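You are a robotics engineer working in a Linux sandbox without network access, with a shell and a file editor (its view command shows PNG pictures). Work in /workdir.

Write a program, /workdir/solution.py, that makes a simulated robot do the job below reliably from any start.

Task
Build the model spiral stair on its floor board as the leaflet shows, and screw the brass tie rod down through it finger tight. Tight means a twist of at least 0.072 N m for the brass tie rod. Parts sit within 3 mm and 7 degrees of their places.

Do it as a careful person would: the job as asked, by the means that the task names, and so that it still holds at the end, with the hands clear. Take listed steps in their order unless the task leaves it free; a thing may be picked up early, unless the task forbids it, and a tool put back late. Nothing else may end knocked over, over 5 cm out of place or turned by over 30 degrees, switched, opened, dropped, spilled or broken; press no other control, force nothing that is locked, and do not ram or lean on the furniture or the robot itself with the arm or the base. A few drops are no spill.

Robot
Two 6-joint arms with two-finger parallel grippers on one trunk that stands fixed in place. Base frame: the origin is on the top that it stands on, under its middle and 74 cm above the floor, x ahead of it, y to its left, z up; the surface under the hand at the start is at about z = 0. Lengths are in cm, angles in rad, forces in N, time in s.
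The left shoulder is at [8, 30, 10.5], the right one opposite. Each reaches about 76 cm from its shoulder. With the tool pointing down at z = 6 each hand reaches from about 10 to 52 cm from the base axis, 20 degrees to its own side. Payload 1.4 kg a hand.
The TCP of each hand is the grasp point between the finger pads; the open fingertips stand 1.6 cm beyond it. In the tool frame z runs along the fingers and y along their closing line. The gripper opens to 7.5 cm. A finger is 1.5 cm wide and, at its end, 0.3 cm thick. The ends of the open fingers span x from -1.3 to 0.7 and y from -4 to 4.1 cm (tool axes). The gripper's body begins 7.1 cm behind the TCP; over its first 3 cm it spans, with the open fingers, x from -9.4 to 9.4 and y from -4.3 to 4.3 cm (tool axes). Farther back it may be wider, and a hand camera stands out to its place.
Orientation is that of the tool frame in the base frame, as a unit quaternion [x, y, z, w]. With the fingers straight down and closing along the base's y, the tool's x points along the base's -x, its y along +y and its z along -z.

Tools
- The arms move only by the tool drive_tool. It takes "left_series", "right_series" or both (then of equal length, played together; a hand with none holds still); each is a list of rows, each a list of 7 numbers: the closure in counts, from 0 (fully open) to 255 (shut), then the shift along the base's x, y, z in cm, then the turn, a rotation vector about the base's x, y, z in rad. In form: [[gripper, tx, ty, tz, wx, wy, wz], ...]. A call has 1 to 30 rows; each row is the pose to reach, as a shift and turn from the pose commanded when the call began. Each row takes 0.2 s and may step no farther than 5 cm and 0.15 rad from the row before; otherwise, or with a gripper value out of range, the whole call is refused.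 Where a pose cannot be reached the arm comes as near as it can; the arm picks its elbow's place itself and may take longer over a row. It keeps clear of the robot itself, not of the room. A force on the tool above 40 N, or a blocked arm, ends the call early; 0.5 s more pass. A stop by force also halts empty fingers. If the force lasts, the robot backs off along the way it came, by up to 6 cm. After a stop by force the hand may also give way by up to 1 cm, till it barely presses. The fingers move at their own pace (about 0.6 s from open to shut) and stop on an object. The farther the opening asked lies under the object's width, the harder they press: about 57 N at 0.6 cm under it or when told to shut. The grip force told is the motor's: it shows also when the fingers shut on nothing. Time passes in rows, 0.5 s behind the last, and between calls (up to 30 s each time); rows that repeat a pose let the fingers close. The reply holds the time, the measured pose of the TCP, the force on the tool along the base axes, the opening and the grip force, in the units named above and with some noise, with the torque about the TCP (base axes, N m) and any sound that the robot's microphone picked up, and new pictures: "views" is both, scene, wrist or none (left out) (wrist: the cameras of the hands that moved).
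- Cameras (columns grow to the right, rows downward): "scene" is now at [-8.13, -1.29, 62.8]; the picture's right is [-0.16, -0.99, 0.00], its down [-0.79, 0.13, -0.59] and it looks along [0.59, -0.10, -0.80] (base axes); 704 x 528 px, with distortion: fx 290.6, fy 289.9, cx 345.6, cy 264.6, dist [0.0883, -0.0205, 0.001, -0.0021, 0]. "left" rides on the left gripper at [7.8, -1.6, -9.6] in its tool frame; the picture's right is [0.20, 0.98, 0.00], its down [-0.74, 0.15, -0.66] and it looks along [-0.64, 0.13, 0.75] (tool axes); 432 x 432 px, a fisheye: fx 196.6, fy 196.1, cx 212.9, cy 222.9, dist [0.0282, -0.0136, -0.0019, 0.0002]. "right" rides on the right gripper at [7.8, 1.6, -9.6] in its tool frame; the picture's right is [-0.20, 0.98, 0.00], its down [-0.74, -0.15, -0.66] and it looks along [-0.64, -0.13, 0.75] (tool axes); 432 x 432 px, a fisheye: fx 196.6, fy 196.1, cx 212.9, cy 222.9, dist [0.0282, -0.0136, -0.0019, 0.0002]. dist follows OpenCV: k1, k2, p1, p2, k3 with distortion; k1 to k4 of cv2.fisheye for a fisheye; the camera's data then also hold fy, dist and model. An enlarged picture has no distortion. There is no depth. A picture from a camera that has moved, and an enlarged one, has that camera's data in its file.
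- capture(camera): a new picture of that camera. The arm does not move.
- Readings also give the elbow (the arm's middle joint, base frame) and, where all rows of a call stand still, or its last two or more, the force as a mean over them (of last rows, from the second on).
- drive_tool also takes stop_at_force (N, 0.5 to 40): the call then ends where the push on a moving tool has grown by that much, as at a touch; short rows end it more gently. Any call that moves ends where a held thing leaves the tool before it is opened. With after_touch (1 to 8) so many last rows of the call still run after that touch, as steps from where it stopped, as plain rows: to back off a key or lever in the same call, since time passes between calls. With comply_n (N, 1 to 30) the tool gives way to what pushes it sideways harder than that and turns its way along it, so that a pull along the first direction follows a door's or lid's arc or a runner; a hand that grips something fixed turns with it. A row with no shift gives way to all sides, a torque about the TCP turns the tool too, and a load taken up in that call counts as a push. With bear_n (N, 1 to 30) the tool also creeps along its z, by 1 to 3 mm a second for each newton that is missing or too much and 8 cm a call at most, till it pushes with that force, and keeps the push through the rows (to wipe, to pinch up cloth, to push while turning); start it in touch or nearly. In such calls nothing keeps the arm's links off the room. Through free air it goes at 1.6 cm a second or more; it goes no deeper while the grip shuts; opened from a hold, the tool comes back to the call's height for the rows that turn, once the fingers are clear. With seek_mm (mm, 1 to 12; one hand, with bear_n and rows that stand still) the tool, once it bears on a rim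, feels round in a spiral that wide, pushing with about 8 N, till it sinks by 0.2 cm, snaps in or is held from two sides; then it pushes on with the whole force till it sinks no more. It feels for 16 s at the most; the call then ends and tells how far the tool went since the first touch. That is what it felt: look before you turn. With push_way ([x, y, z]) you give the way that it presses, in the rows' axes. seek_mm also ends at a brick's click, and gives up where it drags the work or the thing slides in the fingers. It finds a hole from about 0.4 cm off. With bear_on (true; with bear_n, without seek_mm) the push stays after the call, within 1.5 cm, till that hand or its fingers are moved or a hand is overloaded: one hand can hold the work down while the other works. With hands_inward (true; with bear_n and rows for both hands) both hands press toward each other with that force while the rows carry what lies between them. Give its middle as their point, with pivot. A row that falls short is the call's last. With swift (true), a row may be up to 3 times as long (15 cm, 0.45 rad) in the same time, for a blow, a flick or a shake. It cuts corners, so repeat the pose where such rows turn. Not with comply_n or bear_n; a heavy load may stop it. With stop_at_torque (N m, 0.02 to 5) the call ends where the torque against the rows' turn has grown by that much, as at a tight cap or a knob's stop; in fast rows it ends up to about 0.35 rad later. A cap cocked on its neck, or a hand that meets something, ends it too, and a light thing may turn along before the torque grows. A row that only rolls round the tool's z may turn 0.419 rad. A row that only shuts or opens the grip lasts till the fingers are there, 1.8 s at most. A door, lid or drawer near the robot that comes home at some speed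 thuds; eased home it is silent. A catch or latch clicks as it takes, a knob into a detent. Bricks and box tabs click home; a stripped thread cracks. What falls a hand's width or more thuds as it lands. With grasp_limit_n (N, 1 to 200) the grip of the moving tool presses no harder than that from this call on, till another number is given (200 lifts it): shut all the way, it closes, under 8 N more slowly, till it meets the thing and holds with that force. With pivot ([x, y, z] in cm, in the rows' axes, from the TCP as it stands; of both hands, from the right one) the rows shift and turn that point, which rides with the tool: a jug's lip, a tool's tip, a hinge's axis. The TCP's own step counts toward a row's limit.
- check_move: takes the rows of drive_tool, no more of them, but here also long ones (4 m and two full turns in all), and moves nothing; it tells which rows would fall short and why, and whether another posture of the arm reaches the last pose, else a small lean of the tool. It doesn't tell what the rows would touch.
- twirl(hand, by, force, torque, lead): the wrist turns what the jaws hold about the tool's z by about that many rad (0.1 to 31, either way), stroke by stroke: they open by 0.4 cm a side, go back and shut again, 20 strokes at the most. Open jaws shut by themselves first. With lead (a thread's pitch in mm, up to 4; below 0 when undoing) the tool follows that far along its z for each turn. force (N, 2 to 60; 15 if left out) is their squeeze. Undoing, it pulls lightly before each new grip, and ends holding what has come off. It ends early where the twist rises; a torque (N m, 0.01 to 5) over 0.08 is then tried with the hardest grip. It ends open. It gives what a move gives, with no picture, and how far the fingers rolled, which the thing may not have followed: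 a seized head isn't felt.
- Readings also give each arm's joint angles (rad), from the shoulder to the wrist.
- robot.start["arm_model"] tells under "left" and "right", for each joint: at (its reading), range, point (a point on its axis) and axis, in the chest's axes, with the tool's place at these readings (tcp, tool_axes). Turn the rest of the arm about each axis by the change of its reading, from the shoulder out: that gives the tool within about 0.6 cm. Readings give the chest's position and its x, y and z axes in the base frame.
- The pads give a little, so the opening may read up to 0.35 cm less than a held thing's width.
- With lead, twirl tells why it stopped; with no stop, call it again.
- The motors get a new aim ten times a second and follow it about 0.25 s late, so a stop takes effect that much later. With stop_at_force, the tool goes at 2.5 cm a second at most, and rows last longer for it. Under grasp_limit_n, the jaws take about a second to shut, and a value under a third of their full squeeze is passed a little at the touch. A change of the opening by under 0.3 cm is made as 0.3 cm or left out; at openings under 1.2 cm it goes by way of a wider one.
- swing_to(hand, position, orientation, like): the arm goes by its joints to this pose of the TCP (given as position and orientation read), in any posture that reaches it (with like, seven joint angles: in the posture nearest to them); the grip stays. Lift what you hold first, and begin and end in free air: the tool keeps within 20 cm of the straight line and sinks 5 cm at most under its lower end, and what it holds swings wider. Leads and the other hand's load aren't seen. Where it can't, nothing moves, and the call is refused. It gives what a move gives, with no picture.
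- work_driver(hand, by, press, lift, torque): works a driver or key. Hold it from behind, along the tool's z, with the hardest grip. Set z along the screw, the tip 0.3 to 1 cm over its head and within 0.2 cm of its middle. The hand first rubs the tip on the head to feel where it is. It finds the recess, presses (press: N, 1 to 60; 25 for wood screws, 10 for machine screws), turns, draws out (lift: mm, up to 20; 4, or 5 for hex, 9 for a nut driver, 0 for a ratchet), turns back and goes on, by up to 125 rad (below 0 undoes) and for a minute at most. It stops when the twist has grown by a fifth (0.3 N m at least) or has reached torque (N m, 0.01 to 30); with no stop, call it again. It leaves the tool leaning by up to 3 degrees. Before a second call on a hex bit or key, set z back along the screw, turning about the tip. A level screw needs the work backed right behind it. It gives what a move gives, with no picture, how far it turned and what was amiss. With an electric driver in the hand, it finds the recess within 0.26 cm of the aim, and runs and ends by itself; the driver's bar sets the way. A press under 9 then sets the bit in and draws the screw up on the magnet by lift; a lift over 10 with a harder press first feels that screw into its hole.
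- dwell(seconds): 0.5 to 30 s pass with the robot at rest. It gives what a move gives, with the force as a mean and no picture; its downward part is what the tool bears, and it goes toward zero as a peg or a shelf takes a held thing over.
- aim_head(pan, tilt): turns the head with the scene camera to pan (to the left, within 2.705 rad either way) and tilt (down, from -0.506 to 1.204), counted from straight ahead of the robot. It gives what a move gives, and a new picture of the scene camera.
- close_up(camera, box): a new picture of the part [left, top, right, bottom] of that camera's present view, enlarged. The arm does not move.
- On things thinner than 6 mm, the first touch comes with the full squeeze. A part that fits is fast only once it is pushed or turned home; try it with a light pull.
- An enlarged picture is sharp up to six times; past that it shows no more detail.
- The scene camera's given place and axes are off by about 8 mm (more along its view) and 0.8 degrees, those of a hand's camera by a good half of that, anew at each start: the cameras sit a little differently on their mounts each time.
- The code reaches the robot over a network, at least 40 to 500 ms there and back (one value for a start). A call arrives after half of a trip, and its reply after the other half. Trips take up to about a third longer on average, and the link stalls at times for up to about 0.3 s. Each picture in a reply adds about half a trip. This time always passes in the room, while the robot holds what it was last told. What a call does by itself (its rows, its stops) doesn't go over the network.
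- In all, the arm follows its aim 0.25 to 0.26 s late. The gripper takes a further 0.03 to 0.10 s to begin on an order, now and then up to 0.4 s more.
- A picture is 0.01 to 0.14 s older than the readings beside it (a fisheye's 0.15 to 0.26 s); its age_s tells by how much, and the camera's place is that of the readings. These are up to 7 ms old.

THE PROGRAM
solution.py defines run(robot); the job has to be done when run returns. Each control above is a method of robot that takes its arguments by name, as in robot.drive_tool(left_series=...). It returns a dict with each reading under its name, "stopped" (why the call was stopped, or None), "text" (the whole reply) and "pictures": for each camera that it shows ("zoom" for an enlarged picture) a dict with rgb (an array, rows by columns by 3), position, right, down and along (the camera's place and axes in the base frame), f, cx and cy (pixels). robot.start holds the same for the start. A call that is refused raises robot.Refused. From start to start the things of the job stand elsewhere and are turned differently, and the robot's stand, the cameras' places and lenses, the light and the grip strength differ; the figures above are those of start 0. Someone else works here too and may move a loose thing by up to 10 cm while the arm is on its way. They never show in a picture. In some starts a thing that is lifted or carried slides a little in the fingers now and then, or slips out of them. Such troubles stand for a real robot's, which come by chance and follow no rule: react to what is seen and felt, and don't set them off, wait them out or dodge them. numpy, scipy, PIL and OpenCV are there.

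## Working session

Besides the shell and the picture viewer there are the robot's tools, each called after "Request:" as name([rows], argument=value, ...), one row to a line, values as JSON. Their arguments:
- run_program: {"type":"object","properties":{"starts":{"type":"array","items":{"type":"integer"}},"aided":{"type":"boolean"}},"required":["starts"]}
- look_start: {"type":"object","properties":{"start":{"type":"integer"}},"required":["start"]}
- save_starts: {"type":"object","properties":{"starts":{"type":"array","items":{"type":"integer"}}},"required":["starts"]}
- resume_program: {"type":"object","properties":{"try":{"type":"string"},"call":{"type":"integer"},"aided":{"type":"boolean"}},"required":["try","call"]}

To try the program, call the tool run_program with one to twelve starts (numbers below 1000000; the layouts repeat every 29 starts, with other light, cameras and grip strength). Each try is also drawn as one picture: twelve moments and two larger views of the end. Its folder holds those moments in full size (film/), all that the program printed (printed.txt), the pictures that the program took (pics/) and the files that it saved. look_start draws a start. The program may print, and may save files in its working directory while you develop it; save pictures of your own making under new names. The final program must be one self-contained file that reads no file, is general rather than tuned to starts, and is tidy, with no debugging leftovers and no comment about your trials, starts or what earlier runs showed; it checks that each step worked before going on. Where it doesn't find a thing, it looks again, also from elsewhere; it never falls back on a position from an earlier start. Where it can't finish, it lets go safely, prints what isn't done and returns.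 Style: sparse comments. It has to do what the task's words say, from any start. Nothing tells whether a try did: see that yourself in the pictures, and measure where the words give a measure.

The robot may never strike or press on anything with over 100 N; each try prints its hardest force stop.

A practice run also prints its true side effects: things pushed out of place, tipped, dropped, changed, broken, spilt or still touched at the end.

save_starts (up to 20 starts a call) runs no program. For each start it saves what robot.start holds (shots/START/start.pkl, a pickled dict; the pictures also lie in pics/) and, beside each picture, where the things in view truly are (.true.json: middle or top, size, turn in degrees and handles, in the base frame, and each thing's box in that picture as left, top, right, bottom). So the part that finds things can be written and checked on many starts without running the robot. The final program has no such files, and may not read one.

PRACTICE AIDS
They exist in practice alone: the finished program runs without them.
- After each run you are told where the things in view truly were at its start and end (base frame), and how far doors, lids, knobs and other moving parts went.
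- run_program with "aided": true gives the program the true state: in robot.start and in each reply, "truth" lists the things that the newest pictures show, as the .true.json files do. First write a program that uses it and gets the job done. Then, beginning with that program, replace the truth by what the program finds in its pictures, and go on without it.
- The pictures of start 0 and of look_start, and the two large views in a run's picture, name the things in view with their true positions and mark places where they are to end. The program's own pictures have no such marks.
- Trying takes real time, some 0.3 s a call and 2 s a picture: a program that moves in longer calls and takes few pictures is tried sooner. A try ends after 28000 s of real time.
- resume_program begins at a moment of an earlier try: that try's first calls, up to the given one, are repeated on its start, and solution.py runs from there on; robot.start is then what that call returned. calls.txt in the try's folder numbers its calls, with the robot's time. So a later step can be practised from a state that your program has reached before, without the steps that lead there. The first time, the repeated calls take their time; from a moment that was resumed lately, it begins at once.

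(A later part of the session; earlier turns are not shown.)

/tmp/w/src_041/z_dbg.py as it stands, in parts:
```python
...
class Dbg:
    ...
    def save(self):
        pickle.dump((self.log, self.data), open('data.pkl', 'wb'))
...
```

```bash
cd /workdir; cat src/f_1world.py
```

```text
# ---------------------------------------------------------------- what stands where

HUB_BOX = block([-1.3, 2.5], [-1.3, 1.3], [0, RISE + SPIGOT])


class Thing:
    def __init__(self, kind, T, quality=0.0):
        self.kind, self.T, self.quality = kind, T, quality
        self.failures = 0

    @property
    def body(self):
        return self.kind.solids, self.T

    @property
    def balls(self):
        return carried(self.T, self.kind.balls)

    @property
    def fallen(self):
        return self.T[2, 2] < 0.99 or self.kind is not ROD and self.T[2, 3] > 0.6

    def distance(self, other):
        return np.linalg.norm(self.T[:2, 3] - other.T[:2, 3])


class Hold:
    """A thing in a hand, with its pose L in the tool's frame and, if it is to be set down, the spot for that."""

    def __init__(self, arm, thing, L, spot=None):
        self.arm, self.thing, self.kind, self.L, self.spot = arm, thing, thing.kind, L, spot
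        self.gap, self.failures = arm.gap, 0

    @property
    def lost(self):
        return self.arm.gap < 0.85 * self.gap - 0.2


def detect(kinds, view, hiding, low, high, most=7, guesses=()):
    """Things of these kinds that the view shows between two corners of the table, the surest first."""
    maps, found = evidence(view, hiding), []
    for kind in kinds:
        for score, T in search(kind.pattern, view, maps, low, high, most=most) + [(0.55, T) for T in guesses]:
            if score > 0.4:
                T, share, agree = fit(kind.solids, T, [view], hiding, 1.0 if kind.name == BOARD.name else 0.5,
                                      sigma=(1, 1, 0.5, 0.03, 0.03, 0.2))
                DBG.say('   detect', kind.name, score, show(T), share, agree, level=2)  #D
                if share > 0.6 and agree > 30 and share + score > 1.25:
                    found.append(Thing(kind, T, share + score))
    found.sort(key=lambda f: -f.quality)
    return [f for i, f in enumerate(found) if all(f.distance(g) > 2.2 for g in found[:i])]


def recognise(kinds, view, hiding, place, guesses=()):
    """The part that lies anyhow near this place of an enlarged view, or None."""
    maps, best = evidence(view, hiding), (0, None)
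    spots = dark_spots(view, maps, place[:2] - 3, place[:2] + 3, 2)
    guesses = list(guesses) + [pose(T[:3, :3], spot - T[:3, :3] @ HUB_MIDDLE) for T in guesses for spot in spots]
    for kind in kinds:
        for i, T in enumerate(guesses + [T for spot in spots for T in search_fallen(kind, view, maps, spot)]):
            T = fit(kind.solids, T, [view], hiding, 0.7, sigma=[1] * 3 + [0.01 if i < len(guesses) else 0.3] * 3)[0]
            T, share, agree = fit(kind.solids, T, [view], hiding, 0.25)
            if share > 0.7 and agree > 50 and share * agree > best[0]:
                best = share * agree, Thing(kind, T, share + 0.5)
    DBG.say('recognise', place, len(spots), best[0], best[1] and (best[1].kind.name, best[1].quality, best[1].T[:3, 2], best[1].T[:3, 3]))  #D
    DBG.draw('fallen', [view], [best[1].body] if best[1] else [], hiding)  #D
    return best[1]


def kind_at(level):
    return TREAD if level < TREADS else LANDING


def fit_rod(L, views, others, reach, **options):
    """Fits the rod from several places along its own axis, where its long edges give no hold."""
    fits = []
    for slide in np.linspace(-reach, reach, 1 + 2 * int(reach / 0.25)) if reach >= 0.25 else [0]:
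        T = fit(ROD.solids, L @ pose(None, slide * UP), views, others, min(reach, 0.6), **options)[0]
        fits.append(fit(ROD.solids, T, views, others, 0.15, **options))
    return max(fits, key=lambda f: f[2])


def laid_flat(T, eye):
    """The rod's pose with both ends slid along their lines of sight to where they rest on the table."""
    ends = np.outer([0, ROD_SHAFT], UP)
    heights, rays = apply(ROD_LYING, ends)[:, 2:], apply(T, ends) - eye
    tip, knob = eye + rays * (heights - eye[2]) / rays[:, 2:]
    R = rz(math.atan2(knob[1] - tip[1], knob[0] - tip[0])) @ ROD_LYING[:3, :3]
    return pose(R, knob - R @ ends[1])


class World:
    """The board, the stack on it (in the board's frame), the loose parts and the rod."""
    CELLS = np.array([[x, y, 0.5] for x in range(4, 54, 2) for y in range(-84, 86, 2)])

    def __init__(self, link):
        self.link = link
        self.arms = [Arm(link, side) for side in ('left', 'right')]
        self.board = self.rod = self.stand = self.leaflet = self.held = self.whole = None
        self.stack, self.parts = [], []
        self.tight = self.upset = self.rod_drawn = False
        self.back = 44.0
        self.unseen = np.ones(len(self.CELLS))
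        self.scene_fix = np.eye(4)

    @property
    def area(self):
        """The corners of the table's part that is to be searched."""
        middle, half = (self.board.T[1, 3], 48) if self.board else (0, 56)
        return np.array([[0, middle - half], [54, middle + half]])

    def stacked(self, levels=None):
        """The parts on the board; with levels, as they will stand when there are so many."""
        poses = self.stack if levels is None else [seat(k) for k in range(levels)]
        return [Thing(kind_at(k), self.board.T @ T) for k, T in enumerate(poses)]

    def stair_model(self):
        return BOARD.solids + [s for k, T in enumerate(self.stack) for s in placed(kind_at(k).solids, T)]

    def stair(self, view):
        """The board with its stack as one thing to search this view for."""
        kind = copy.copy(BOARD)
        kind.solids = self.stair_model()
        if self.stack:
            kind.pattern = seen_pattern(kind.solids, apply(inv(self.board.T), view.eye))
        return kind

    def fixed(self, levels=None):
        return [t for t in (self.board, self.rod, self.stand) if t] + (self.stacked(levels) if self.board else [])

    def things(self, skip=None):
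        return [t for t in self.fixed() + self.parts if t is not skip]

    def missing(self, kind):
        return (TREADS if kind is TREAD else 1) - sum(t.kind is kind for t in self.things() + [self.held] if t)

    def load(self, arm):
        if self.held and self.held.arm is arm:
            return carried(self.held.L, self.held.kind.balls)
        return None

    def room(self, arm, things):
        """What this arm has to keep clear of, with the other one parked."""
        balls = [strung([0, 0, 3], [0, 0, 55], 3.3), np.c_[ring(3, 1.5, 10), np.full(10, 2)]]
        bases = np.array([a.chain.base for a in self.arms])
        for base in bases:
            balls.append(strung(base + UP, base + 10.8 * UP, 5.2))
            balls += [strung(base + [x, -8.3, z], base + [x, 8.3, z], r) for x, z, r in ((-2, 0, 1.9), (2, 0, 1.9), (0, 2.7, 2.9))]
        other = self.arms[arm is self.arms[0]]
        T, joints = other.chain.links(other.parked)
        line = np.vstack([joints, joints[3], apply(T, [[-4.4, 0, -7], [0, 0, -1]])])
        balls += [strung(a, b, 6.0) for a, b in zip(line, line[1:])] + [strung(*apply(T, [[0, 0, -12], [8, 0, -10]]), 3)]
        self.back = max([self.back] + [max(t.balls[:, 0].max() + 0.8, t.T[0, 3] + 5) for t in self.things()])
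        obstacles = np.vstack([t.balls for t in things + [self.leaflet] if t] + [np.zeros((0, 4))])
        return Room(obstacles, np.vstack(balls), 18.6 if self.missing(ROD) else 6.5, self.back, bases)

    def arm_bodies(self):
        bodies = []
        for arm in self.arms:
            T, joints = arm.links(arm.joints)
            line = np.vstack([arm.chain.base, joints])
            links = list(zip(line, line[1:])) + [(joints[3], apply(T, np.array([-4.4, 0, -9])))]
            bodies += [([Solid(tube(a, b, 4.2), HAND) for a, b in links], np.eye(4)), (arm.body()[0], T)]
        if self.held:
            bodies.append((self.held.kind.solids, self.held.arm.tool @ self.held.L))
        return bodies

    def scene(self, points=None):
        """A picture of the scene camera; with points, an enlarged one that takes them in."""
        box = None
        if points is not None:
            uv, size = self.whole.project(points), np.array([self.whole.w, self.whole.h])
            half = size * np.clip((np.ptp(uv, axis=0) / size).max(), 1 / 6, 1) / 2
            middle = np.clip((uv.min(0) + uv.max(0)) / 2, half, size - half)
            box = np.r_[middle - half, middle + half]
        return self.link.picture('scene', box).moved(self.scene_fix)

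    def pick_out(self, kind, hiding):
        """One large thing anywhere on the table, from the scene camera."""
        for score, guess in search(kind.pattern, self.whole, evidence(self.whole, hiding), *self.area, cell=0.4, most=3):
            close = self.scene(apply(guess, block([-11, 11], [-11, 11], [0, 14])))
            for found in detect([kind], close, hiding, guess[:2, 3] - 3, guess[:2, 3] + 3, 1):
                DBG.say(kind.name, show(found.T), found.quality)  #D
                DBG.draw('find', [close], [(kind.solids, found.T)])  #D
                return found.T
        return None

    def find_board(self):
        self.whole = self.scene()
        T = self.pick_out(self.stair(self.whole), self.arm_bodies())
        if T is None and self.stack:
            T = self.pick_out(BOARD, self.arm_bodies())
        if T is not None:
            self.board = Thing(BOARD, upright(T))
            level = self.board.T @ inv(T)
            self.scene_fix, self.whole = level @ self.scene_fix, self.whole.moved(level)
        return T is not None

    def board_in_place(self):
        view = self.scene(apply(self.board.T, block([-10, 10], [-10, 10], [0, 8])))
        T, share, agree = fit(self.stair_model(), self.board.T, [view], self.arm_bodies(), 0.5)
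        DBG.say('board in place', between(self.board.T, T) * U, share, agree)  #D
        return share > 0.5 and agree > 60 and np.linalg.norm(between(self.board.T, T) * [1, 1, 0, 0, 0, 15]) < 0.8

    def find_stack(self):
        """Looks which part is the topmost: the one that was to come next, the last one or the one before."""
        hiding, known = self.arm_bodies(), self.stack
        for level in range(min(len(known), TREADS), max(len(known) - 3, -1), -1):
            self.stack = known[:level]
            solids, place = kind_at(level).solids, self.board.T @ (known + [seat(level)])[level]
            view = self.scene(apply(place, block([-7, 7], [-7, 7], [-2, 6])))
            others = hiding + [(self.stair_model(), self.board.T)]
            T, share, agree = max((fit(solids, place @ pose(rz(twist)), [view], others, 0.4, sigma=(1, 1, 1e-3, 0.003, 0.003, 0.1))
                                   for twist in (0, -0.06, 0.06)), key=lambda f: f[1])
            miss = between(self.board.T @ seat(level), T)
            DBG.say('stack level', level, miss * U, share, agree)  #D
            DBG.draw('level', [view], [(solids, T)], others)  #D
            if share > 0.5 and agree > 60 and np.linalg.norm(miss[:3]) < 0.45 and np.abs(miss[3:]).max() < 0.12:
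                self.stack = [seat(k) @ pose(rz(miss[5] * (k + 1) / (level + 1))) for k in range(level + 1)]
                return True
            if level < len(known) and share > 0.4:
                self.stack = known
                return False
        self.stack = known if len(known) > 1 else []
        return not self.stack

    def watch(self, guess, reach=0.5, box=HUB_BOX):
        """The scene camera's picture of the column's top and the landing's pose in it; None if it isn't seen."""
        view, hiding = self.scene(apply(guess, box)), self.arm_bodies()
        below = inv(self.stack[-1])
        model = LANDING.solids + [s for T in self.stack[-3:-1] for s in placed(TREAD.solids, below @ T)]
        T = fit(model, guess, [view], hiding, reach, sigma=(1, 1, 0.01, 0.05, 0.05, 0.05))[0]
        T, share, agree = fit(model, T, [view], hiding, 0.15, sigma=(1, 1, 0.01, 0.05, 0.05, 0.05))
        DBG.say('   watch', show(T), share, agree)  #D
        DBG.draw('watch', [view], [(model, T)], hiding)  #D
        return (view, T) if share > 0.6 and agree > 150 else None

    def rod_in_column(self, lowest, highest):
        """The height of the rod's tip, if it stands in the column between these."""
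        seen = self.watch(self.board.T @ self.stack[-1], 0.8, block([-2, 2], [-2, 2], [-2, highest + 3]))
        if seen is None:
            return None
        view, B = seen[0], seen[1] @ inv(self.stack[-1])
        hiding = self.arm_bodies() + [(self.stair_model(), B)]
        T, share, agree = fit_rod(B @ pose(None, (lowest + highest) / 2 * UP), [view], hiding, (highest - lowest) / 2,
                                  sigma=(0.05, 0.05, 1, 1e-3, 1e-3, 1e-3))
        DBG.say('rod in column', show(inv(B) @ T), share, agree)  #D
        DBG.draw('column', [view], [(ROD.solids, T)], hiding)  #D
        return (inv(B) @ T)[2, 3] if share > 0.5 and agree > 20 else None

    def find_rod(self):
        known, self.rod = self.threaded and self.rod.T[2, 3], None
        hiding = self.arm_bodies() + [(self.stair_model(), self.board.T)]
        if len(self.stack) > TREADS:
            height = self.rod_in_column(ROD_REST - 0.5, ROD_REST + 1) or known
            if height:
                self.rod = Thing(ROD, pose(None, self.board.T[:3, 3] + height * UP))
                return
        T = self.lying_rod(hiding) if self.rod_drawn else None
        if T is not None:
            self.rod = Thing(ROD, T)
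            return
        T = self.pick_out(RACK, hiding)
        if T is not None:
            self.put_rack(T)

    def lying_rod(self, hiding):
        """The rod's pose if the scene camera shows it lying on the table."""
        for view, low, high in self.tiles():
            score, T = search(ROD.pattern, view, evidence(view, hiding), low, high, ROD_LYING, turns=180, most=1)[0]
            DBG.say('   lying rod', score, T[:3, 3], T[:3, 2])  #D
            if score > 0.55:
                close = self.scene(apply(T, block([-3, 3], [-3, 3], [-2, ROD_SHAFT + 4])))
                T, share, agree = fit_rod(T, [close], hiding, 0.75)
                DBG.say('   lying rod fit', T[:3, 3], T[:3, 2], share, agree)  #D
                DBG.draw('lying', [close], [(ROD.solids, T)], hiding)  #D
                if share > 0.6 and agree > 60:
                    return laid_flat(T, close.eye)
        return None

    def put_rack(self, T):
        self.rod, self.stand = Thing(ROD, pose(None, [T[0, 3], T[1, 3], ROD_FOOT])), Thing(STAND, upright(T))

    @property
    def threaded(self):
        return self.rod is not None and self.rod.distance(self.board) < 2 and len(self.stack) > TREADS

    def find_leaflet(self):
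        maps = evidence(self.whole, self.arm_bodies() + [self.board.body])
        score, T = search(LEAFLET.pattern, self.whole, maps, self.board.T[:2, 3] + [9, -36], (66, self.board.T[1, 3] + 36), cell=0.5, turns=180, most=1)[0]
        DBG.say('leaflet', score, show(T))  #D
        if score > 0.5 and abs(heading(T)) < 0.6:
            self.leaflet, self.back = Thing(LEAFLET, T), max(self.back, T[0, 3] - 0.5)

    def tiles(self):
        """Enlarged pictures of the scene camera that cover the table, each with the corners of its share."""
        xs, ys = np.linspace(*self.area[:, 0], 3), np.linspace(*self.area[:, 1], 4)
        return [(self.scene(block([x0 - 3, x1 + 3], [y0 - 3, y1 + 3], [0, 7])), (x0 - 1, y0 - 1), (x1 + 1, y1 + 1))
                for (x0, x1), (y0, y1) in itertools.product(zip(xs, xs[1:]), zip(ys, ys[1:]))]

    def find_parts(self):
        hiding, tiles = self.arm_bodies() + [t.body for t in self.fixed()], self.tiles()
        kinds = [TREAD, LANDING] if len(self.stack) < TREADS else [LANDING]
        found = [f for view, low, high in tiles for f in detect(kinds, view, hiding, low, high)]
        for f in sorted(found, key=lambda f: -f.quality):
            if all(f.distance(p) > 2.2 for p in self.parts) and self.missing(f.kind) > 0:
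                self.parts.append(Thing(f.kind, upright(f.T), f.quality))
        for tile in tiles:
            self.find_fallen(*tile, self.arm_bodies(), self.scene)

    def find_fallen(self, view, low, high, hiding, enlarge):
        """Once something has gone wrong, looks closely at all that may be a part lying anyhow, while any is missing."""
        if not self.upset or max(self.missing(TREAD), self.missing(LANDING)) <= 0:
            return
        for spot in dark_spots(view, evidence(view, hiding + [t.body for t in self.things()]), low, high, 6):
            kinds = [kind for kind in (TREAD, LANDING) if self.missing(kind) > 0]
            if kinds:
                close = enlarge(spot + block([-6, 6], [-6, 6], [-1, 4]))
                part = recognise(kinds, close, hiding + [t.body for t in self.things()], spot)
                if part:
                    part.T = self.grounded(part, close.eye)
                    part.T = part.T if part.fallen else upright(part.T)
                    if all(part.distance(p) > 1.5 for p in self.parts):
                        self.parts.append(part)

    def grounded(self, part, eye):
        """A part's pose, slid along the line of sight to where it rests on the table or the board."""
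        points = apply(part.T, part.kind.skin)
        slides = np.outer(np.arange(-8, 8, 0.05), unit(points.mean(0) - eye))
        points = apply(inv(self.board.T), points + slides[:, None])
        sunk = (points[..., 2] < 0.08 + FLOOR_Z * (np.abs(points[..., :2]).max(-1) < 8.2)).any(1)
        return pose(None, slides[np.argmax(np.r_[sunk[:-1], True])]) @ part.T

    def sight_fallen(self, arm, part):
        """Corrects a fallen part's pose by a hand camera, and the arm by the ground; tells whether the part is seen."""
        view = arm.closer(part.balls[:, :3], 1.5)
        hiding = [(arm.body()[0], arm.tool)] + [t.body for t in self.things(part)]
        found = recognise([part.kind], view, hiding, apply(part.T, HUB_MIDDLE), [part.T])
        if found:
            rest = self.grounded(found, view.eye)
            DBG.say('sight fallen', between(part.T, found.T) * U, 'ground', between(found.T, rest)[:3])  #D
            part.T = rest if np.linalg.norm(between(found.T, rest)) < 1.5 else found.T
            part.T = part.T if part.fallen else upright(part.T)
            arm.anchor(inv(arm.tool) @ found.T, part.T)
        return found is not None

    def find_things(self):
        """Finds the rod and the loose parts anew, and weighs where those that aren't found may be."""
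        before = np.array([t.T[:3, 3] for t in self.things()])
        self.find_rod()
        self.parts = []
        if len(self.stack) <= TREADS:
            self.find_parts()
        self.unseen = np.exp(-np.square(np.linalg.norm(self.CELLS - self.board.T[:3, 3], axis=1) / 32))
        self.unseen *= np.abs(apply(inv(self.board.T), self.CELLS)).max(1) > 9.5
        self.unseen *= 1 + 4 * (cdist(self.CELLS[:, :2], before[:, :2]).min(1) < 3)
        self.unseen *= 1 - 0.97 * self.shown(self.whole, self.arm_bodies() + [t.body for t in self.fixed()], self.CELLS)

    @staticmethod
    def shown(view, hiding, cells):
        """How well, from 0 to 1, the view would show a part at each of these places."""
        points = (cells[:, None] + np.vstack([np.zeros(3), ring(2.5, 0, 5)])).reshape(-1, 3)
        rays = points - view.eye
        free = view.inside(view.project(points), 6) & (rays @ view.T[:3, 2] > 0)
        free[free] = cast(hiding, view.eye, unit(rays[free]))[0] > np.linalg.norm(rays[free], axis=1) - 0.3
        sharp = np.clip((40 - np.linalg.norm(cells - view.eye, axis=1)) / 12, 0, 1) if view.fisheye else 1
        return free.reshape(len(cells), -1).mean(1) ** 3 * sharp

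    def glance(self, arm, centre, span=14, target=None):
        """Looks at the table with a hand camera; corrects the arm by the parts known, and the parts by the picture."""
        local = arm.look()
        for tool in arm.doubtful_tool():
            hiding = [(arm.body()[0], tool)] + [t.body for t in self.fixed()]
            found = detect([TREAD, LANDING], local.moved(tool), hiding, centre - span, centre + span)
            if found or target is None or target.fallen:
                break
        pairs = [(p, f, p.T[:2, 3] - f.T[:2, 3]) for f in found for p in self.parts
                 if f.kind is p.kind and not p.fallen and np.abs(between(f.T, p.T)[3:]).max() < 0.17 and f.distance(p) < 3.2]
        if pairs:
            p, f, _ = max(pairs, key=lambda a: sum(np.linalg.norm(a[2] - b[2]) < 1.2 for b in pairs)
                          + 0.5 * (a[0] is target) - 0.01 * np.linalg.norm(a[1].T[:3, 3] - tool[:3, 3]))
            DBG.say('glance innovation', between(f.T, p.T) * U, len(found), len(pairs))  #D
            arm.anchor(inv(tool) @ f.T, p.T)
        view, seen = local.moved(arm.tool), []
        for f in found:
            T = arm.tool @ inv(tool) @ f.T
            T[:3, 3] = view.eye + (T[:3, 3] - view.eye) * view.eye[2] / (view.eye[2] - T[2, 3])
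            f.T = upright(T)
            same = [p for p in self.parts if p not in seen and p.distance(f) < 2.5]
            if not same and self.missing(f.kind) <= 0:
                same = [p for p in self.parts if p not in seen and p.kind is f.kind and p.distance(f) < 14
                        and all(p.distance(g) > 2.5 for g in found)]
            if same:
                part = min(same, key=f.distance)
                sure = f.quality > 1.5 and (part.distance(f) > 3 or np.linalg.norm(f.T[:3, 3] - view.eye) < 24)
                if (sure or part is target and not part.fallen) and (part.kind is f.kind or f.quality > part.quality):
                    if part.distance(f) > 0.8:  #D
                        DBG.say('part moved', show(part.T), show(f.T))  #D
                    part.kind, part.T = f.kind, f.T
                    seen.append(part)
            elif self.missing(f.kind) > 0 and f.quality > 1.4:
                DBG.say('new part', f.kind.name, show(f.T), f.quality)  #D
                self.parts.append(f)
                seen.append(f)
        DBG.draw('glance', [view], [p.body for p in seen], [(arm.body()[0], arm.tool)])  #D
        if target is None:
            self.find_fallen(view, centre - span, centre + span, [(arm.body()[0], arm.tool)], arm.closer)
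        near = np.abs(self.CELLS[:, :2] - centre).max(1) < span
        self.unseen[near] *= 1 - 0.9 * self.shown(view, hiding, self.CELLS[near])
        return seen
```

```bash
cd /workdir; cat src/f_6job.py src/f_2moves.py
```

```text
# ---------------------------------------------------------------- the whole job

class Builder(Screwer):
    SETBACKS = 16

    def __init__(self, robot):
        super().__init__(robot)
        self.troubles = (Halted, robot.Refused, ValueError)

    def advance(self):
        world, hold = self.world, self.world.held
        if hold is None:
            if len(world.stack) <= TREADS:
                self.step()
            elif not world.threaded:
                self.take_rod()
            else:
                self.screw()
        elif hold.kind is ROD:
            self.insert_rod() if hold.failures < 5 else self.lay_rod()
        elif hold.spot is None and hold.kind is kind_at(len(world.stack)) and hold.failures < 2:
            if hold.failures:
                self.in_hand()
            self.place()
        else:
            self.set_down()

    def recover(self):
        """Opens empty fingers and draws both hands clear."""
        world, hold = self.world, self.world.held
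        world.upset = True
        if hold:
            hold.failures += 1
            if hold.lost:
                world.held = None
                world.parts += [hold.thing] * (hold.kind is not ROD)
        for arm in self.arms:
            if world.load(arm) is None and abs(arm.gap - OPEN) > 0.3:
                arm.grip(OPEN)
            self.back_off(arm)

    def proceed(self):
        for _ in range(250):
            try:
                self.advance()
            except Barred:
                DBG.say('BARRED', DBG.where())  #D
                if self.world.held:
                    self.world.held.failures += 1
            DBG.check(self)  #D
            if self.world.tight:
                return
        raise Halted('it goes on for too long')

    def work(self):
        """Does the job, looking at everything anew after each setback; gives the trouble that ended it, if any."""
        trouble = earlier = None
        for _ in range(self.SETBACKS):
            try:
                if trouble:
                    self.recover()
                    if trouble == earlier and not self.world.held:
                        for arm in self.arms:
                            arm.forget()
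                else:
                    self.wake()
                self.survey()
                self.proceed()
            except self.troubles as error:
                trouble, earlier = str(error), trouble
                DBG.say('SETBACK', trouble, DBG.where())  #D
                DBG.setback(self, trouble)  #D
            if self.world.tight:
                return None
        return trouble

    def let_go(self):
        hold = self.world.held
        if hold:
            self.lay_rod() if hold.kind is ROD else self.set_down()

    def withdraw(self):
        """Puts down what a hand may still hold, and takes both arms out of the way."""
        for action in [self.recover, self.let_go] * 3 + [functools.partial(self.park, arm) for arm in self.arms]:
            with contextlib.suppress(*self.troubles):
                action()


def run(robot):
    builder = Builder(robot)
    trouble = builder.work()
    builder.withdraw()
    if trouble:
        world = builder.world
        print(f'Not done ({trouble}): {len(world.stack)} of {TREADS + 1} parts are stacked, and the tie rod is',
              'not tight.' if world.threaded else 'not in the column.')
# ---------------------------------------------------------------- getting about and looking round

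class Mover:
    def __init__(self, robot):
        self.link = Link(robot)
        self.world = World(self.link)
        self.arms = self.world.arms
        self.rng = np.random.default_rng(0)

    def wake(self):
        """Calibrates the hand cameras and takes the arms up and out of the scene camera's way."""
        for arm in self.arms:
            arm.calibrate()
            x, y, z = arm.tool[:3, 3]
            corners = [arm.solve(pose(tool_axes(0, tilt), [x, y, height])) for tilt, height in ((0.2, z + 6), (0.5, 25))]
            arm.follow(arm.path([arm.joints] + corners + [arm.parked], 3.5))
        self.link.call('aim_head', pan=0, tilt=1.0)

    def go(self, arm, goals):
        """Takes a free way to the first of these postures, if the robot would also go on to the others."""
        world, route = self.world, None
        if arm.chain.spare(goals).min() > 0:
            route = world.room(arm, world.things()).route(arm, goals[0], arm.gap, world.load(arm))
        if route is None:
            arm.barred.append(np.nan_to_num(goals[-1]))
            raise Barred('there is no free way')
        DBG.say('route', arm.side, len(route), arm.links(route)[0][:, :3, 3].round(0).tolist())  #D
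        arm.check(np.vstack([route, goals[1:]]), len(goals) > 1)
        arm.travel(route)

    def park(self, arm):
        if np.abs(arm.joints - arm.parked).max() > 0.1:
            self.go(arm, arm.parked[None])

    def move(self, arm, *goals):
        for other in self.arms:
            if other is not arm:
                self.park(other)
        self.go(arm, arm.solve(np.array(goals)))

    def back_off(self, arm, margin=2.0):
        """Draws a hand out from among things, upwards or, if empty, also backwards."""
        room, load = self.world.room(arm, self.world.things()), self.world.load(arm)
        for _ in range(4):
            goals = [raised(arm.tool, 3)] + [arm.tool @ pose(None, -3 * UP)] * (load is None)
            goals = [T for T in goals if arm.chain.spare(arm.solve(T)) > 0.01]
            clear = room.clearance(arm, arm.solve(np.array([arm.tool] + goals)), arm.gap, load)
            if clear[0] > margin or not goals:
                return
            arm.line(goals[clear[1:].argmax()], 1.5)

    def draw_back(self, arm):
        """Takes the open fingers off the knob, backwards or, if the joints won't have that, upwards."""
        goals = arm.tool @ pose(None, -4 * UP), raised(arm.tool, 3)
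        arm.line(max(goals, key=lambda T: min(arm.chain.spare(arm.solve(T)), 0.01)), 0.8)

    def vantages(self, arm, cells, hiding):
        """Safe poses of the tool, each with how much of the cells its camera would show."""
        room, n = self.world.room(arm, self.world.things()), 900
        out = self.rng.uniform(-1.6, 1.6, n)
        T = np.tile(np.eye(4), (n, 1, 1))
        T[:, :3, :3] = tool_axes(out + self.rng.uniform(-0.9, 0.9, n), self.rng.uniform(0.05, 0.55, n))
        T[:, :3, 3] = arm.chain.base + np.c_[np.c_[np.cos(out), np.sin(out)] * self.rng.uniform(18, 48, (n, 1)),
                                             self.rng.uniform(room.floor + 5, 27, n)]
        T = T[(arm.chain.spare(arm.solve(T)) > 0.12) & (cdist(T[:, :3, 3], cells).min(1) < 36)]
        if len(T):
            T = T[room.clearance(arm, arm.solve(T), OPEN) >= 3.5]
        return [(self.world.shown(arm.camera.moved(t), hiding + [(arm.body()[0], t)], cells), t, arm) for t in T]

    def explore(self):
        """Looks with the hands where the scene camera can't, while anything is missing."""
        world = self.world
        for _ in range(8):
            if all(world.missing(kind) <= 0 for kind in (TREAD, LANDING, ROD)):
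                return
            weight = world.unseen * (cdist(world.CELLS, np.vstack([t.balls for t in world.things()])[:, :3]).min(1) > 1.5)
            cells = world.CELLS[self.rng.choice(len(weight), 50, p=weight ** 2 / np.square(weight).sum())]
            views = [v for arm in self.arms for v in self.vantages(arm, cells, [t.body for t in world.fixed()])]
            shown, T, arm = max(views, key=lambda v: v[0].sum())
            centre = (shown + 1e-6) @ cells / (shown + 1e-6).sum()
            DBG.say('explore', arm.side, shown.sum(), centre, T[:3, 3])  #D
            with contextlib.suppress(Barred):
                self.acquaint(arm)
                self.move(arm, T)
                world.glance(arm, centre[:2], 20)
                if world.missing(ROD):
                    self.spot_rack(arm, centre)

    def spot_rack(self, arm, centre):
        view = arm.look()
        with contextlib.suppress(Halted):
            rack = self.seek(arm, view, [arm.body()], RACK, pose(None, centre * [1, 1, 0]), 22)
            self.world.put_rack(arm.tool @ rack)
            DBG.say('spotted rack', show(self.world.stand.T), show(arm.tool @ rack))  #D
            DBG.draw('rack', [view], [(RACK.solids, rack)], [arm.body()])  #D

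    def acquaint(self, arm):
        """Has an arm look at the board once, to bring its camera and the scene camera into agreement."""
        world = self.world
        if not arm.acquainted:
            cells = apply(world.board.T, np.vstack([ring(5.5, FLOOR_Z, 4, np.pi / 4), [[0, 0, PEDESTAL_Z]]]))
            views = self.vantages(arm, cells, [t.body for t in (world.rod, world.stand) if t])
            self.move(arm, max(views, key=lambda v: v[0].sum() - 0.03 * np.linalg.norm(v[1][:3, 3] - cells[-1]))[1])
            self.seek_stair(arm, arm.look(), [arm.body()])

    def seek(self, arm, view, hiding, kind, known, span=14):
        """Searches a hand camera's picture for a large thing near its place; gives its pose in the tool's frame."""
        for tool in arm.doubtful_tool():
            found = detect([kind], view.moved(tool), [(s, tool @ T) for s, T in hiding], known[:2, 3] - span, known[:2, 3] + span, 3, [known])
            if found:
                return fit(kind.solids, inv(tool) @ found[0].T, [view], hiding, 0.4)[0]
        raise Halted(f'the {kind.name} is not to be seen')

    def seek_stair(self, arm, view, hiding):
        world = self.world
        B = self.seek(arm, view, hiding, world.stair(view.moved(arm.tool)), world.board.T)
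        DBG.say('seek stair', between(arm.tool @ B, world.board.T) * U)  #D
        DBG.draw('stair', [view], [(world.stair_model(), B)], hiding)  #D
        if np.linalg.norm(between(arm.levelled(B), world.board.T) * [1, 1, 0, 0, 0, 15]) > 1.5 and not world.board_in_place():
            raise Halted('the board has been moved')
        arm.anchor(B, world.board.T)
        arm.acquainted = True

    def fit_stair(self, arm, views, others, reach):
        """The board's pose in the tool's frame, and the share of the stair's edges that agree with it."""
        stair, B = self.world.stair_model(), inv(arm.tool) @ self.world.board.T
        if reach > 0.3:
            B, share, _ = fit(stair, B, views[:1], others, reach)
            if share < 0.55:
                self.seek_stair(arm, views[0], others)
                B = inv(arm.tool) @ self.world.board.T
        return fit(stair, B, views, others, 0.25)[:2]

    def survey(self):
        """Finds everything anew, with the arms out of the way."""
        world = self.world
        for arm in self.arms:
            self.park(arm)
        if not (world.find_board() and world.find_stack()):
            self.look_elsewhere('the stair is not to be seen as it should stand')
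        if world.leaflet is None:
            world.find_leaflet()
        if not world.held:
            world.find_things()
            DBG.say('parts', [(p.kind.name[0], *show(p.T)[[0, 1, 3]].round().tolist()) for p in world.parts])  #D
            self.explore()
            if world.rod is None:
                self.look_elsewhere('the tie rod is not to be seen')

    def look_elsewhere(self, trouble):
        self.link.call('aim_head', pan=self.rng.uniform(-0.4, 0.4), tilt=self.rng.uniform(0.85, 1.15))
        raise Halted(trouble)
```

```bash
cd /workdir; cat dev/mont.py | head -20; python3 - <<'E'
from PIL import Image
import glob
fs=['runs/041_start105/d0413_rod.jpg','runs/041_start105/d0438_lying.jpg','runs/041_start105/film/10_730s.png','runs/041_start105/film/11_756s.png']
ims=[Image.open(f).convert('RGB') for f in fs]
print([i.size for i in ims])
ims=[i.resize((int(i.width*520/i.height),520)) for i in ims]
W=max(ims[0].width+ims[1].width, ims[2].width+ims[3].width)
o=Image.new('RGB',(W,1040))
o.paste(ims[0],(0,0));o.paste(ims[1],(ims[0].width,0));o.paste(ims[2],(0,520));o.paste(ims[3],(ims[2].width,520))
o.save('/tmp/w/m.png')
E
cat runs/041_start105/printed.txt | tail -30
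```

```text
import sys, cv2, numpy as np
out, cols, size = sys.argv[1], int(sys.argv[2]), int(sys.argv[3])
ims=[]
for f in sys.argv[4:]:
    im=cv2.imread(f); s=size/max(im.shape[:2])
    im=cv2.resize(im,None,fx=s,fy=s,interpolation=cv2.INTER_AREA if s<1 else cv2.INTER_CUBIC)
    cv2.putText(im,f.split('/')[-1][:-4],(3,14),0,0.45,(0,255,255),1)
    ims.append(im)
H=max(i.shape[0] for i in ims); W=max(i.shape[1] for i in ims)
ims=[np.pad(i,((0,H-i.shape[0]),(0,W-i.shape[1]),(0,0))) for i in ims]
while len(ims)%cols: ims.append(np.zeros_like(ims[0]))
cv2.imwrite(out,np.vstack([np.hstack(ims[i:i+cols]) for i in range(0,len(ims),cols)]))
[(1296, 648), (704, 525), (640, 400), (640, 400)]
ERR KeyboardInterrupt()
real 1169 cpu 99 stack 10 tight False ['stopped in row 6 (left hand): the held thing left ', 'the tie rod is out of reach', 'the tie rod is out of reach', 'the tie rod is out of reach', 'the tie rod is out of reach', 'the tie rod is out of reach', 'the tie rod is out of reach', 'the tie rod is out of reach', 'the tie rod is out of reach']
```

View /tmp/w/m.png

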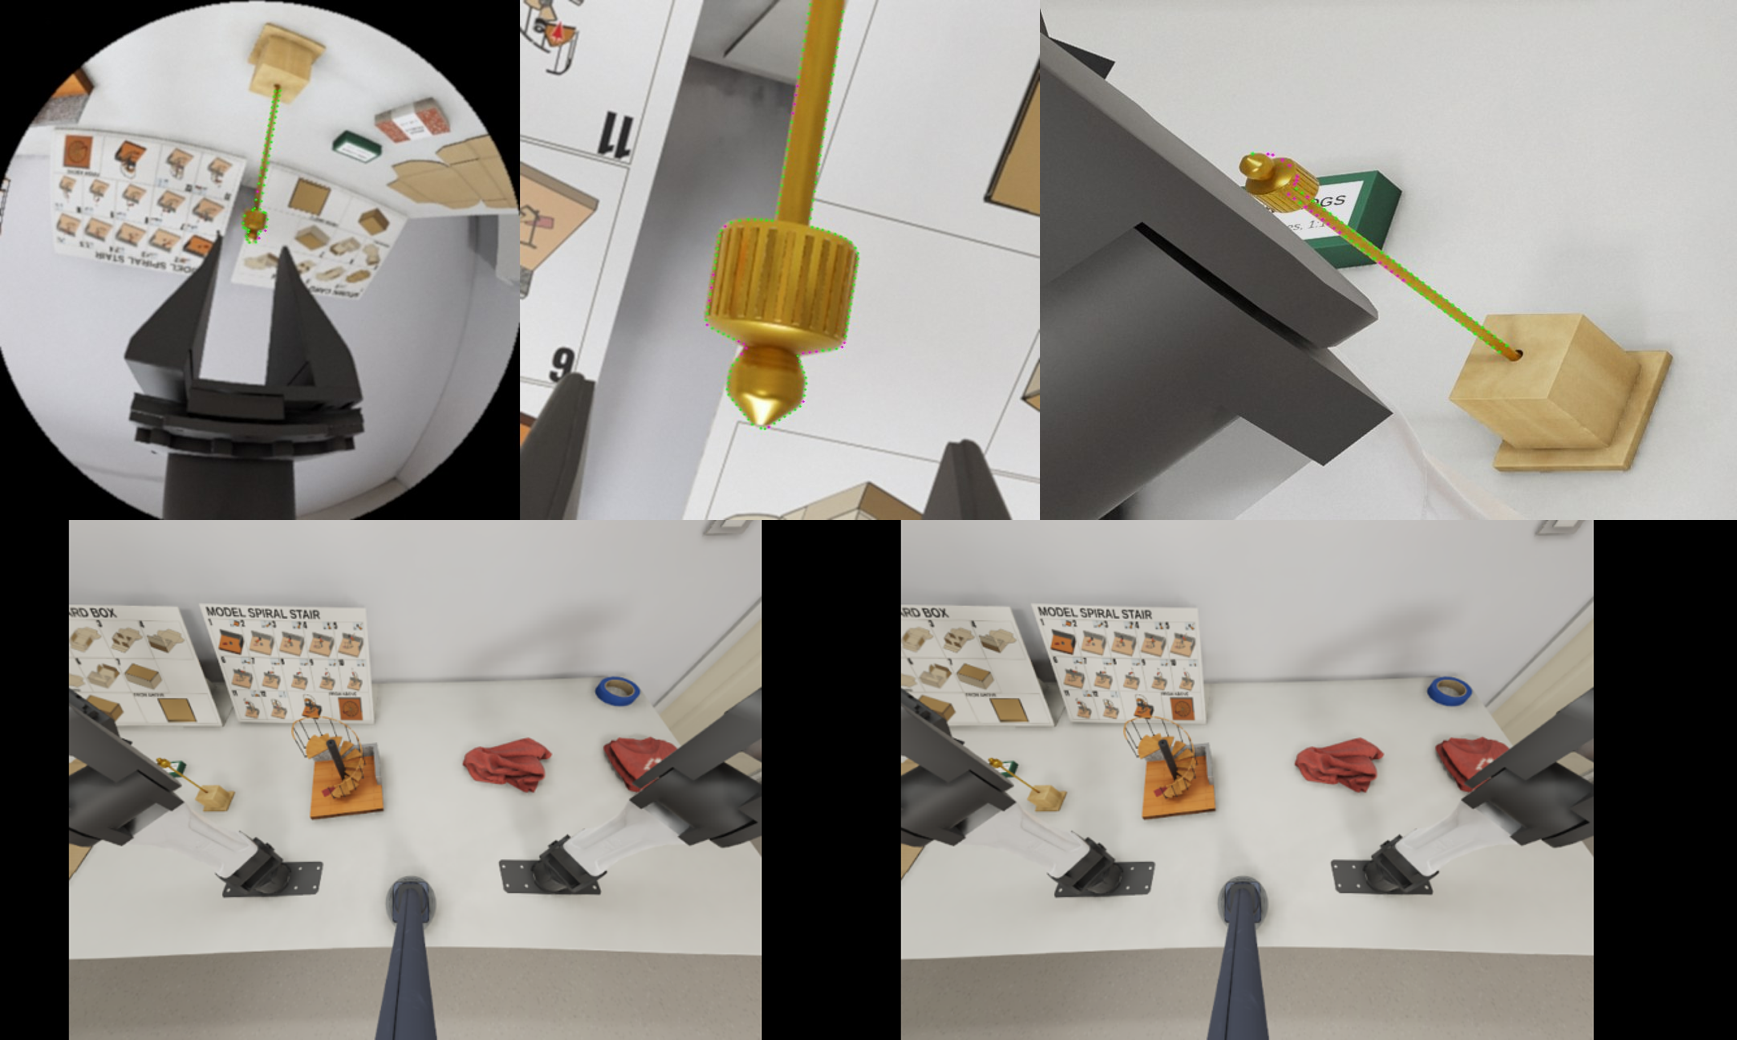

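```bash
cd /workdir; cat src/z_dbg.py; cat src/x_exp17.py; cat src/x_exp19.py; cat src/x_full.py; grep -n "RACK\b\|^STAND\|ROD_FOOT\|ROD_LYING =" src/c_*.py
```

```text
import pickle, time, os
np.set_printoptions(precision=2, suppress=True, linewidth=220)
class Dbg:
    def __init__(self):
        self.log = []; self.n = 0; self.k = 0; self.t = 0; self.level = 2; self.data = []; self.truth = None; self.quiet = False; self.out = None; self.setbacks = []; self.patience = 99
    def call(self, name, args, reply):
        self.n += 1; self.t = reply.get('t', self.t)
        if reply.get('truth'): self.truth = reply['truth']
        self.log.append((name, args, {k: v for k, v in reply.items() if k not in ('pictures', 'truth')}))
        if reply.get('stopped'): self.say('STOPPED', reply['stopped'])
        txt = reply.get('text', '')
        for line in txt.split('\n'):
            if any(w in line.lower() for w in ('sound', 'heard', 'thud', 'click', 'crack', 'short', 'slip', 'slid')) and name != 'check_move': self.say('TEXT', line[:200])
    def say(self, *a, level=1):
        if level <= self.level:
            if self.out is None: self.out = open('log.txt', 'w', buffering=1)
            print(f'[{self.n} {self.t:.0f}s]', *[round(float(x), 3) if isinstance(x, (float, np.floating)) else x for x in a], file=self.out)
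    def draw(self, tag, views, bodies, hidden=()):
        if self.quiet: return
        ims = []
        for view in views:
            k = 1.5 if view.w < 500 else 1
            im = cv2.resize(np.clip(np.ascontiguousarray(view.rgb[:, :, ::-1]) * 1.15, 0, 255).astype(np.uint8), None, fx=k, fy=k, interpolation=cv2.INTER_CUBIC)
            for i, (S, T) in enumerate(bodies):
                c = contour(S, T, view, [b for j, b in enumerate(bodies) if j != i] + list(hidden), 5.0)
                if not c: continue
                uv = view.project(apply(T, c['local']))
                off, st = find_edges(view, uv, c['normal'], c['step'], 3)
                for u, o, s in zip(uv, off, st):
                    cv2.circle(im, tuple(np.round(((u + 0.5) * k - 0.5) * 16).astype(int)), 16, (0, 255, 0) if abs(o) < 1.3 and s > 7 else (255, 0, 255), -1, cv2.LINE_AA, 4)
            ims.append(im)
        H = max(i.shape[0] for i in ims)
        cv2.imwrite(f'd{self.n:04d}_{tag}.jpg', np.hstack([np.pad(i, ((0, H - i.shape[0]), (0, 0), (0, 0))) for i in ims]), [cv2.IMWRITE_JPEG_QUALITY, 88])
    def keep(self, tag, views, **info):
        vs = []
        for v in views:
            v = copy.copy(v); v.rgb = cv2.imencode('.png', np.clip(v.rgb, 0, 255).round().astype(np.uint8))[1]; vs.append(v.__dict__)
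        self.data.append((tag, self.n, vs, info))
    def anchor(self, arm, q, true):
        import sys
        self.data.append(('anchor', self.n, [], dict(side=arm.side, q=q, true=true, by=sys._getframe(2).f_code.co_name, miss=between(arm.links(q)[0], true))))
    def true(self, name):
        return [v for t in self.truth or [] if t['name'] == name for v in (*np.round(t.get('centre'), 2).tolist(), t.get('yaw'))]
    def where(self):
        import traceback, sys
        return ' < '.join(f'{f.name}:{f.lineno}' for f in traceback.extract_tb(sys.exc_info()[2])[::-1])
    def check(self, b):
        if not b.world.held: save_state(b, f'{self.n:04d}')
    def setback(self, b, trouble):
        self.setbacks.append(trouble[:50]); save_state(b, f'{self.n:04d}')
        if len(self.setbacks) >= self.patience: raise KeyboardInterrupt
    def save(self):
        pickle.dump((self.log, self.data), open('data.pkl', 'wb'))
DBG = Dbg()
def show(T): return np.r_[T[:3, 3], np.degrees([heading(T), math.atan2(T[0, 2], T[2, 2]), math.atan2(T[1, 2], T[2, 2])])]
U = np.array([10, 10, 10, 57.3, 57.3, 57.3])
class Resumed:
    def __init__(self, robot, start):
        self.r = robot
        first = pickle.load(open(f'/workdir/shots/{start}/start.pkl', 'rb'))
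        self.start = {**first, **robot.start, 'pictures': first['pictures']}
    def __getattr__(self, name): return getattr(self.r, name)
def save_state(b, tag):
    w = b.world
    th = lambda t: t and (t.kind.name, t.T)
    arms = [{k: ({**v.__dict__, 'rgb': None} if k == 'camera' and v else v) for k, v in a.__dict__.items() if k not in ('link', 'chain')} for a in b.arms]
    pickle.dump(dict(arms=arms, things={k: th(getattr(w, k)) for k in ('board', 'rod', 'stand', 'leaflet')}, parts=[th(p) for p in w.parts], held=w.held and (w.held.arm.side, th(w.held.thing), w.held.L), whole=w.whole and {**w.whole.__dict__, 'rgb': None}, rest={k: getattr(w, k) for k in ('stack', 'back', 'unseen', 'scene_fix')}), open(f'state_{tag}.pkl', 'wb'))
    DBG.say('STATE', tag, level=2)
def load_state(b, path):
    d = pickle.load(open(path, 'rb')); w = b.world
    kinds = {k.name: k for k in (TREAD, LANDING, BOARD, ROD, STAND, LEAFLET)}
    for a, s in zip(b.arms, d['arms']):
        a.__dict__.update(s); v = View.__new__(View); v.__dict__.update(s['camera']); a.camera = v
    for k, t in d['things'].items(): setattr(w, k, t and Thing(kinds[t[0]], t[1]))
    w.parts = [Thing(kinds[t[0]], t[1]) for t in d['parts']]
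    w.__dict__.update(d['rest'])
    if d.get('held'):
        side, t, L = d['held']; w.held = Hold(b.arms[side == 'right'], Thing(kinds[t[0]], t[1]), L)
    if d.get('whole'):
        w.whole = View.__new__(View); w.whole.__dict__.update(d['whole'])
def guarded(robot, action, b=None):
    t0 = time.time()
    b = b or Builder(robot)
    try:
        action(b)
    except BaseException as e:
        import traceback
        DBG.say(traceback.format_exc()); print('ERR', repr(e))
    finally:
        DBG.save()
        print('real', round(time.time() - t0), 'cpu', round(time.process_time()), 'stack', len(b.world.stack), 'tight', b.world.tight, DBG.setbacks)
def run(robot):
    b = Builder(Resumed(robot, 16))
    load_state(b, '/workdir/runs/034_start16/state_0389.pkl')
    def action(b):
        b.arms[0].aim = b.arms[0].joints; b.arms[0].reset_aim()
        DBG.patience = 4
        trouble = 'x'
        for _ in range(4):
            try:
                b.recover(); b.survey()
                while len(b.world.stack) < 9 or b.world.held:
                    try: b.advance()
                    except Barred:
                        DBG.say('BARRED', DBG.where())
                        if b.world.held: b.world.held.failures += 1
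                    DBG.check(b)
                return
            except b.troubles as error:
                DBG.say('SETBACK', str(error), DBG.where()); DBG.setback(b, str(error))
    guarded(robot, action, b)
def run(robot):
    b = Builder(Resumed(robot, 27))
    load_state(b, '/workdir/runs/037_start27/state_0386.pkl')
    def action(b):
        for arm in b.arms:
            arm.aim = arm.joints; arm.reset_aim()
        DBG.patience = 4
        b.take_rod(); b.rod_in_hand()
        b.lay_rod()
        b.wake = lambda: None
        print(b.work()); b.withdraw()
    guarded(robot, action, b)
def run(robot):
    DBG.patience = 9
    def action(b):
        print(b.work()); b.withdraw()
    guarded(robot, action)
src/c_models.py:8:ROD_SHAFT, ROD_FOOT, ROD_REST, STAND_Z = 15.8, 0.6, 2.75, 5.4
src/c_models.py:9:ROD_LYING = pose(about(1, 1.53), [-9, 0, 0.15])
src/c_search.py:97:STAND = Kind('rod stand', stand_model(), None)
src/c_search.py:98:RACK = Kind('rod in its stand', STAND.solids + placed(ROD.solids, pose(None, ROD_FOOT * UP)), rack_pattern(), 1.6)
```

Request:
save_starts(starts=[105,102])

```text
shots/105: start.pkl, pics/000_scene.true.json, pics/000_right.true.json, pics/000_left.true.json
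shots/102: start.pkl, pics/000_scene.true.json, pics/000_right.true.json, pics/000_left.true.json
```

```bash
cd /workdir; grep -n "lying" runs/040_start27/log.txt | cut -c1-200; grep -n "detect rod in its stand" runs/041_start10[0-4]/log.txt | cut -c1-200 | head -30; grep -n "SETBACK" runs/041_start*/log.txt | grep -v start105 | cut -c1-260
```

```text
25:[36 526s]    lying rod 0.368 [ 20.96 -53.11   0.15] [0.48 0.87 0.04]
26:[36 526s]    lying rod 0.22 [ 23.88 -18.94   0.15] [-0.12  0.99  0.04]
27:[36 526s]    lying rod 0.428 [29.3  30.67  0.15] [-0.4  -0.92  0.04]
28:[36 526s]    lying rod 0.827 [ 40.57 -27.88   0.15] [-0.72 -0.69  0.04]
29:[37 526s]    lying rod fit [ 40.84 -28.3   -0.18] [-0.73 -0.68  0.05] 0.92 347
36:[47 526s]    lying rod 0.364 [ 20.61 -52.87   0.15] [0.51 0.86 0.04]
37:[47 526s]    lying rod 0.22 [ 23.89 -18.93   0.15] [-0.12  0.99  0.04]
38:[47 526s]    lying rod 0.428 [29.36 30.68  0.15] [-0.41 -0.91  0.04]
39:[47 526s]    lying rod 0.83 [ 40.79 -28.1    0.15] [-0.74 -0.67  0.04]
40:[48 526s]    lying rod fit [ 40.89 -28.37  -0.26] [-0.74 -0.68  0.06] 0.904 340
44:[52 537s] lying [ 4.46  2.28  2.31  1.36  1.71 -0.57] 0.92 [ 28.81 -39.26   0.48]
runs/041_start100/log.txt:9:[17 20s]    detect rod in its stand 0.869 [25.75 19.19 -0.28  0.48 -0.6   0.88] 0.648 236
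runs/041_start100/log.txt:490:[432 692s]    detect rod in its stand 0.737 [ 26.18  19.47   0.03 -89.25   0.32   1.28] 0.893 209
runs/041_start100/log.txt:491:[432 692s]    detect rod in its stand 0.651 [27.86 19.43 -0.02 19.32 -0.46  1.25] 0.566 124
runs/041_start100/log.txt:492:[432 692s]    detect rod in its stand 0.587 [23.99 19.57  0.14 84.98  1.38  1.1 ] 0.741 166
runs/041_start100/log.txt:493:[432 692s]    detect rod in its stand 0.55 [26.49 19.47 -0.36  0.94  0.26  1.18] 0.851 192
runs/041_start101/log.txt:9:[17 20s]    detect rod in its stand 0.874 [25.66 19.11 -0.25  0.25 -1.23  0.5 ] 0.714 264
runs/041_start101/log.txt:440:[389 583s]    detect rod in its stand 0.842 [26.2  19.74 -0.34 -0.76 -1.36 -0.5 ] 0.861 182
runs/041_start101/log.txt:441:[389 583s]    detect rod in its stand 0.673 [ 22.46  17.21  -0.19 -55.08  -0.11   0.29] 0.409 85
runs/041_start101/log.txt:442:[389 583s]    detect rod in its stand 0.637 [29.12 21.71  0.04 78.97 -0.67  0.01] 0.49 96
runs/041_start101/log.txt:443:[389 583s]    detect rod in its stand 0.55 [26.08 19.68 -0.14 -0.46 -0.84 -0.18] 0.841 181
runs/041_start102/log.txt:9:[17 21s]    detect rod in its stand 0.936 [ 25.36  39.23  -0.13 -90.23  -0.97   0.72] 0.734 250
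runs/041_start102/log.txt:414:[289 447s]    detect rod in its stand 0.908 [25.42 39.31 -0.07 89.64 -0.53  0.63] 0.748 258
runs/041_start102/log.txt:762:[547 900s]    detect rod in its stand 0.796 [ 25.63  39.77  -0.33 179.25  -0.44   0.49] 0.802 167
runs/041_start102/log.txt:763:[547 900s]    detect rod in its stand 0.669 [ 22.31  37.32   0.13 -47.02   0.28   1.04] 0.416 86
runs/041_start102/log.txt:764:[547 900s]    detect rod in its stand 0.639 [ 26.57  40.51  -0.04 137.45  -1.08  -0.15] 0.631 130
runs/041_start102/log.txt:765:[547 900s]    detect rod in its stand 0.55 [25.62 39.77 -0.3  89.16 -0.4   0.52] 0.803 170
runs/041_start103/log.txt:9:[17 19s]    detect rod in its stand 0.561 [56.05 81.62 -0.01 33.78  0.1  -0.33] 0.206 50
runs/041_start103/log.txt:10:[18 19s]    detect rod in its stand 0.496 [  54.3    80.01   -0.08 -137.04   -0.23    0.15] 0.181 46
runs/041_start103/log.txt:11:[19 19s]    detect rod in its stand 0.466 [ 54.43  78.64  -0.01 -24.73  -0.57  -0.08] 0.125 34
runs/041_start103/log.txt:60:[32 33s]    detect rod in its stand 0.873 [ 25.69  58.84  -0.17 -89.38  -0.53   0.8 ] 0.907 140
runs/041_start103/log.txt:61:[32 33s]    detect rod in its stand 0.622 [ 26.28  60.43  -0.12 163.98  -0.92  -0.34] 0.523 81
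runs/041_start103/log.txt:62:[32 33s]    detect rod in its stand 0.586 [  24.93   56.63   -0.04 -131.38   -0.91    0.54] 0.427 68
runs/041_start103/log.txt:63:[32 33s]    detect rod in its stand 0.55 [22.32 54.32  0.03  1.92 -0.46  0.24] 0.211 32
runs/041_start103/log.txt:544:[422 631s]    detect rod in its stand 0.755 [  27.11   58.85    0.13 -131.43   -1.02    1.4 ] 0.63 131
runs/041_start103/log.txt:545:[422 631s]    detect rod in its stand 0.646 [26.53 58.66 -0.32 89.03 -1.09  1.46] 0.854 181
runs/041_start103/log.txt:546:[422 631s]    detect rod in its stand 0.62 [ 22.15  57.82   0.12 107.93  -0.34   0.29] 0.462 96
runs/041_start103/log.txt:547:[422 631s]    detect rod in its stand 0.55 [ 26.14  58.58   0.23 -90.42  -0.11   1.71] 0.86 185
runs/041_start104/log.txt:9:[18 16s]    detect rod in its stand 0.879 [ 26.57  20.04  -0.19 179.06  -1.18   0.38] 0.701 260
runs/041_start104/log.txt:57:[34 35s]    detect rod in its stand 0.908 [26.55 20.02 -0.23 -1.03 -1.31  0.51] 0.692 256
runs/041_start104/log.txt:128:[66 78s]    detect rod in its stand 0.909 [26.55 20.02 -0.23 -1.04 -1.29  0.51] 0.692 256
runs/041_start102/log.txt:407:[280 435s] SETBACK the arm fell short send:876 < follow:909 < line:931 < pick:1935 < step:2126 < advance:2564 < proceed:2595 < work:2618
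runs/041_start104/log.txt:51:[28 29s] SETBACK the board has been moved seek_stair:1762 < acquaint:1746 < pick:1910 < step:2126 < advance:2564 < proceed:2595 < work:2618
runs/041_start104/log.txt:122:[58 69s] SETBACK stopped in row 10 (right hand): the held thing left the tool; the commanded pose is now the measured one send:873 < follow:909 < line:931 < pick:1949 < step:2126 < advance:2564 < proceed:2595 < work:2618
```

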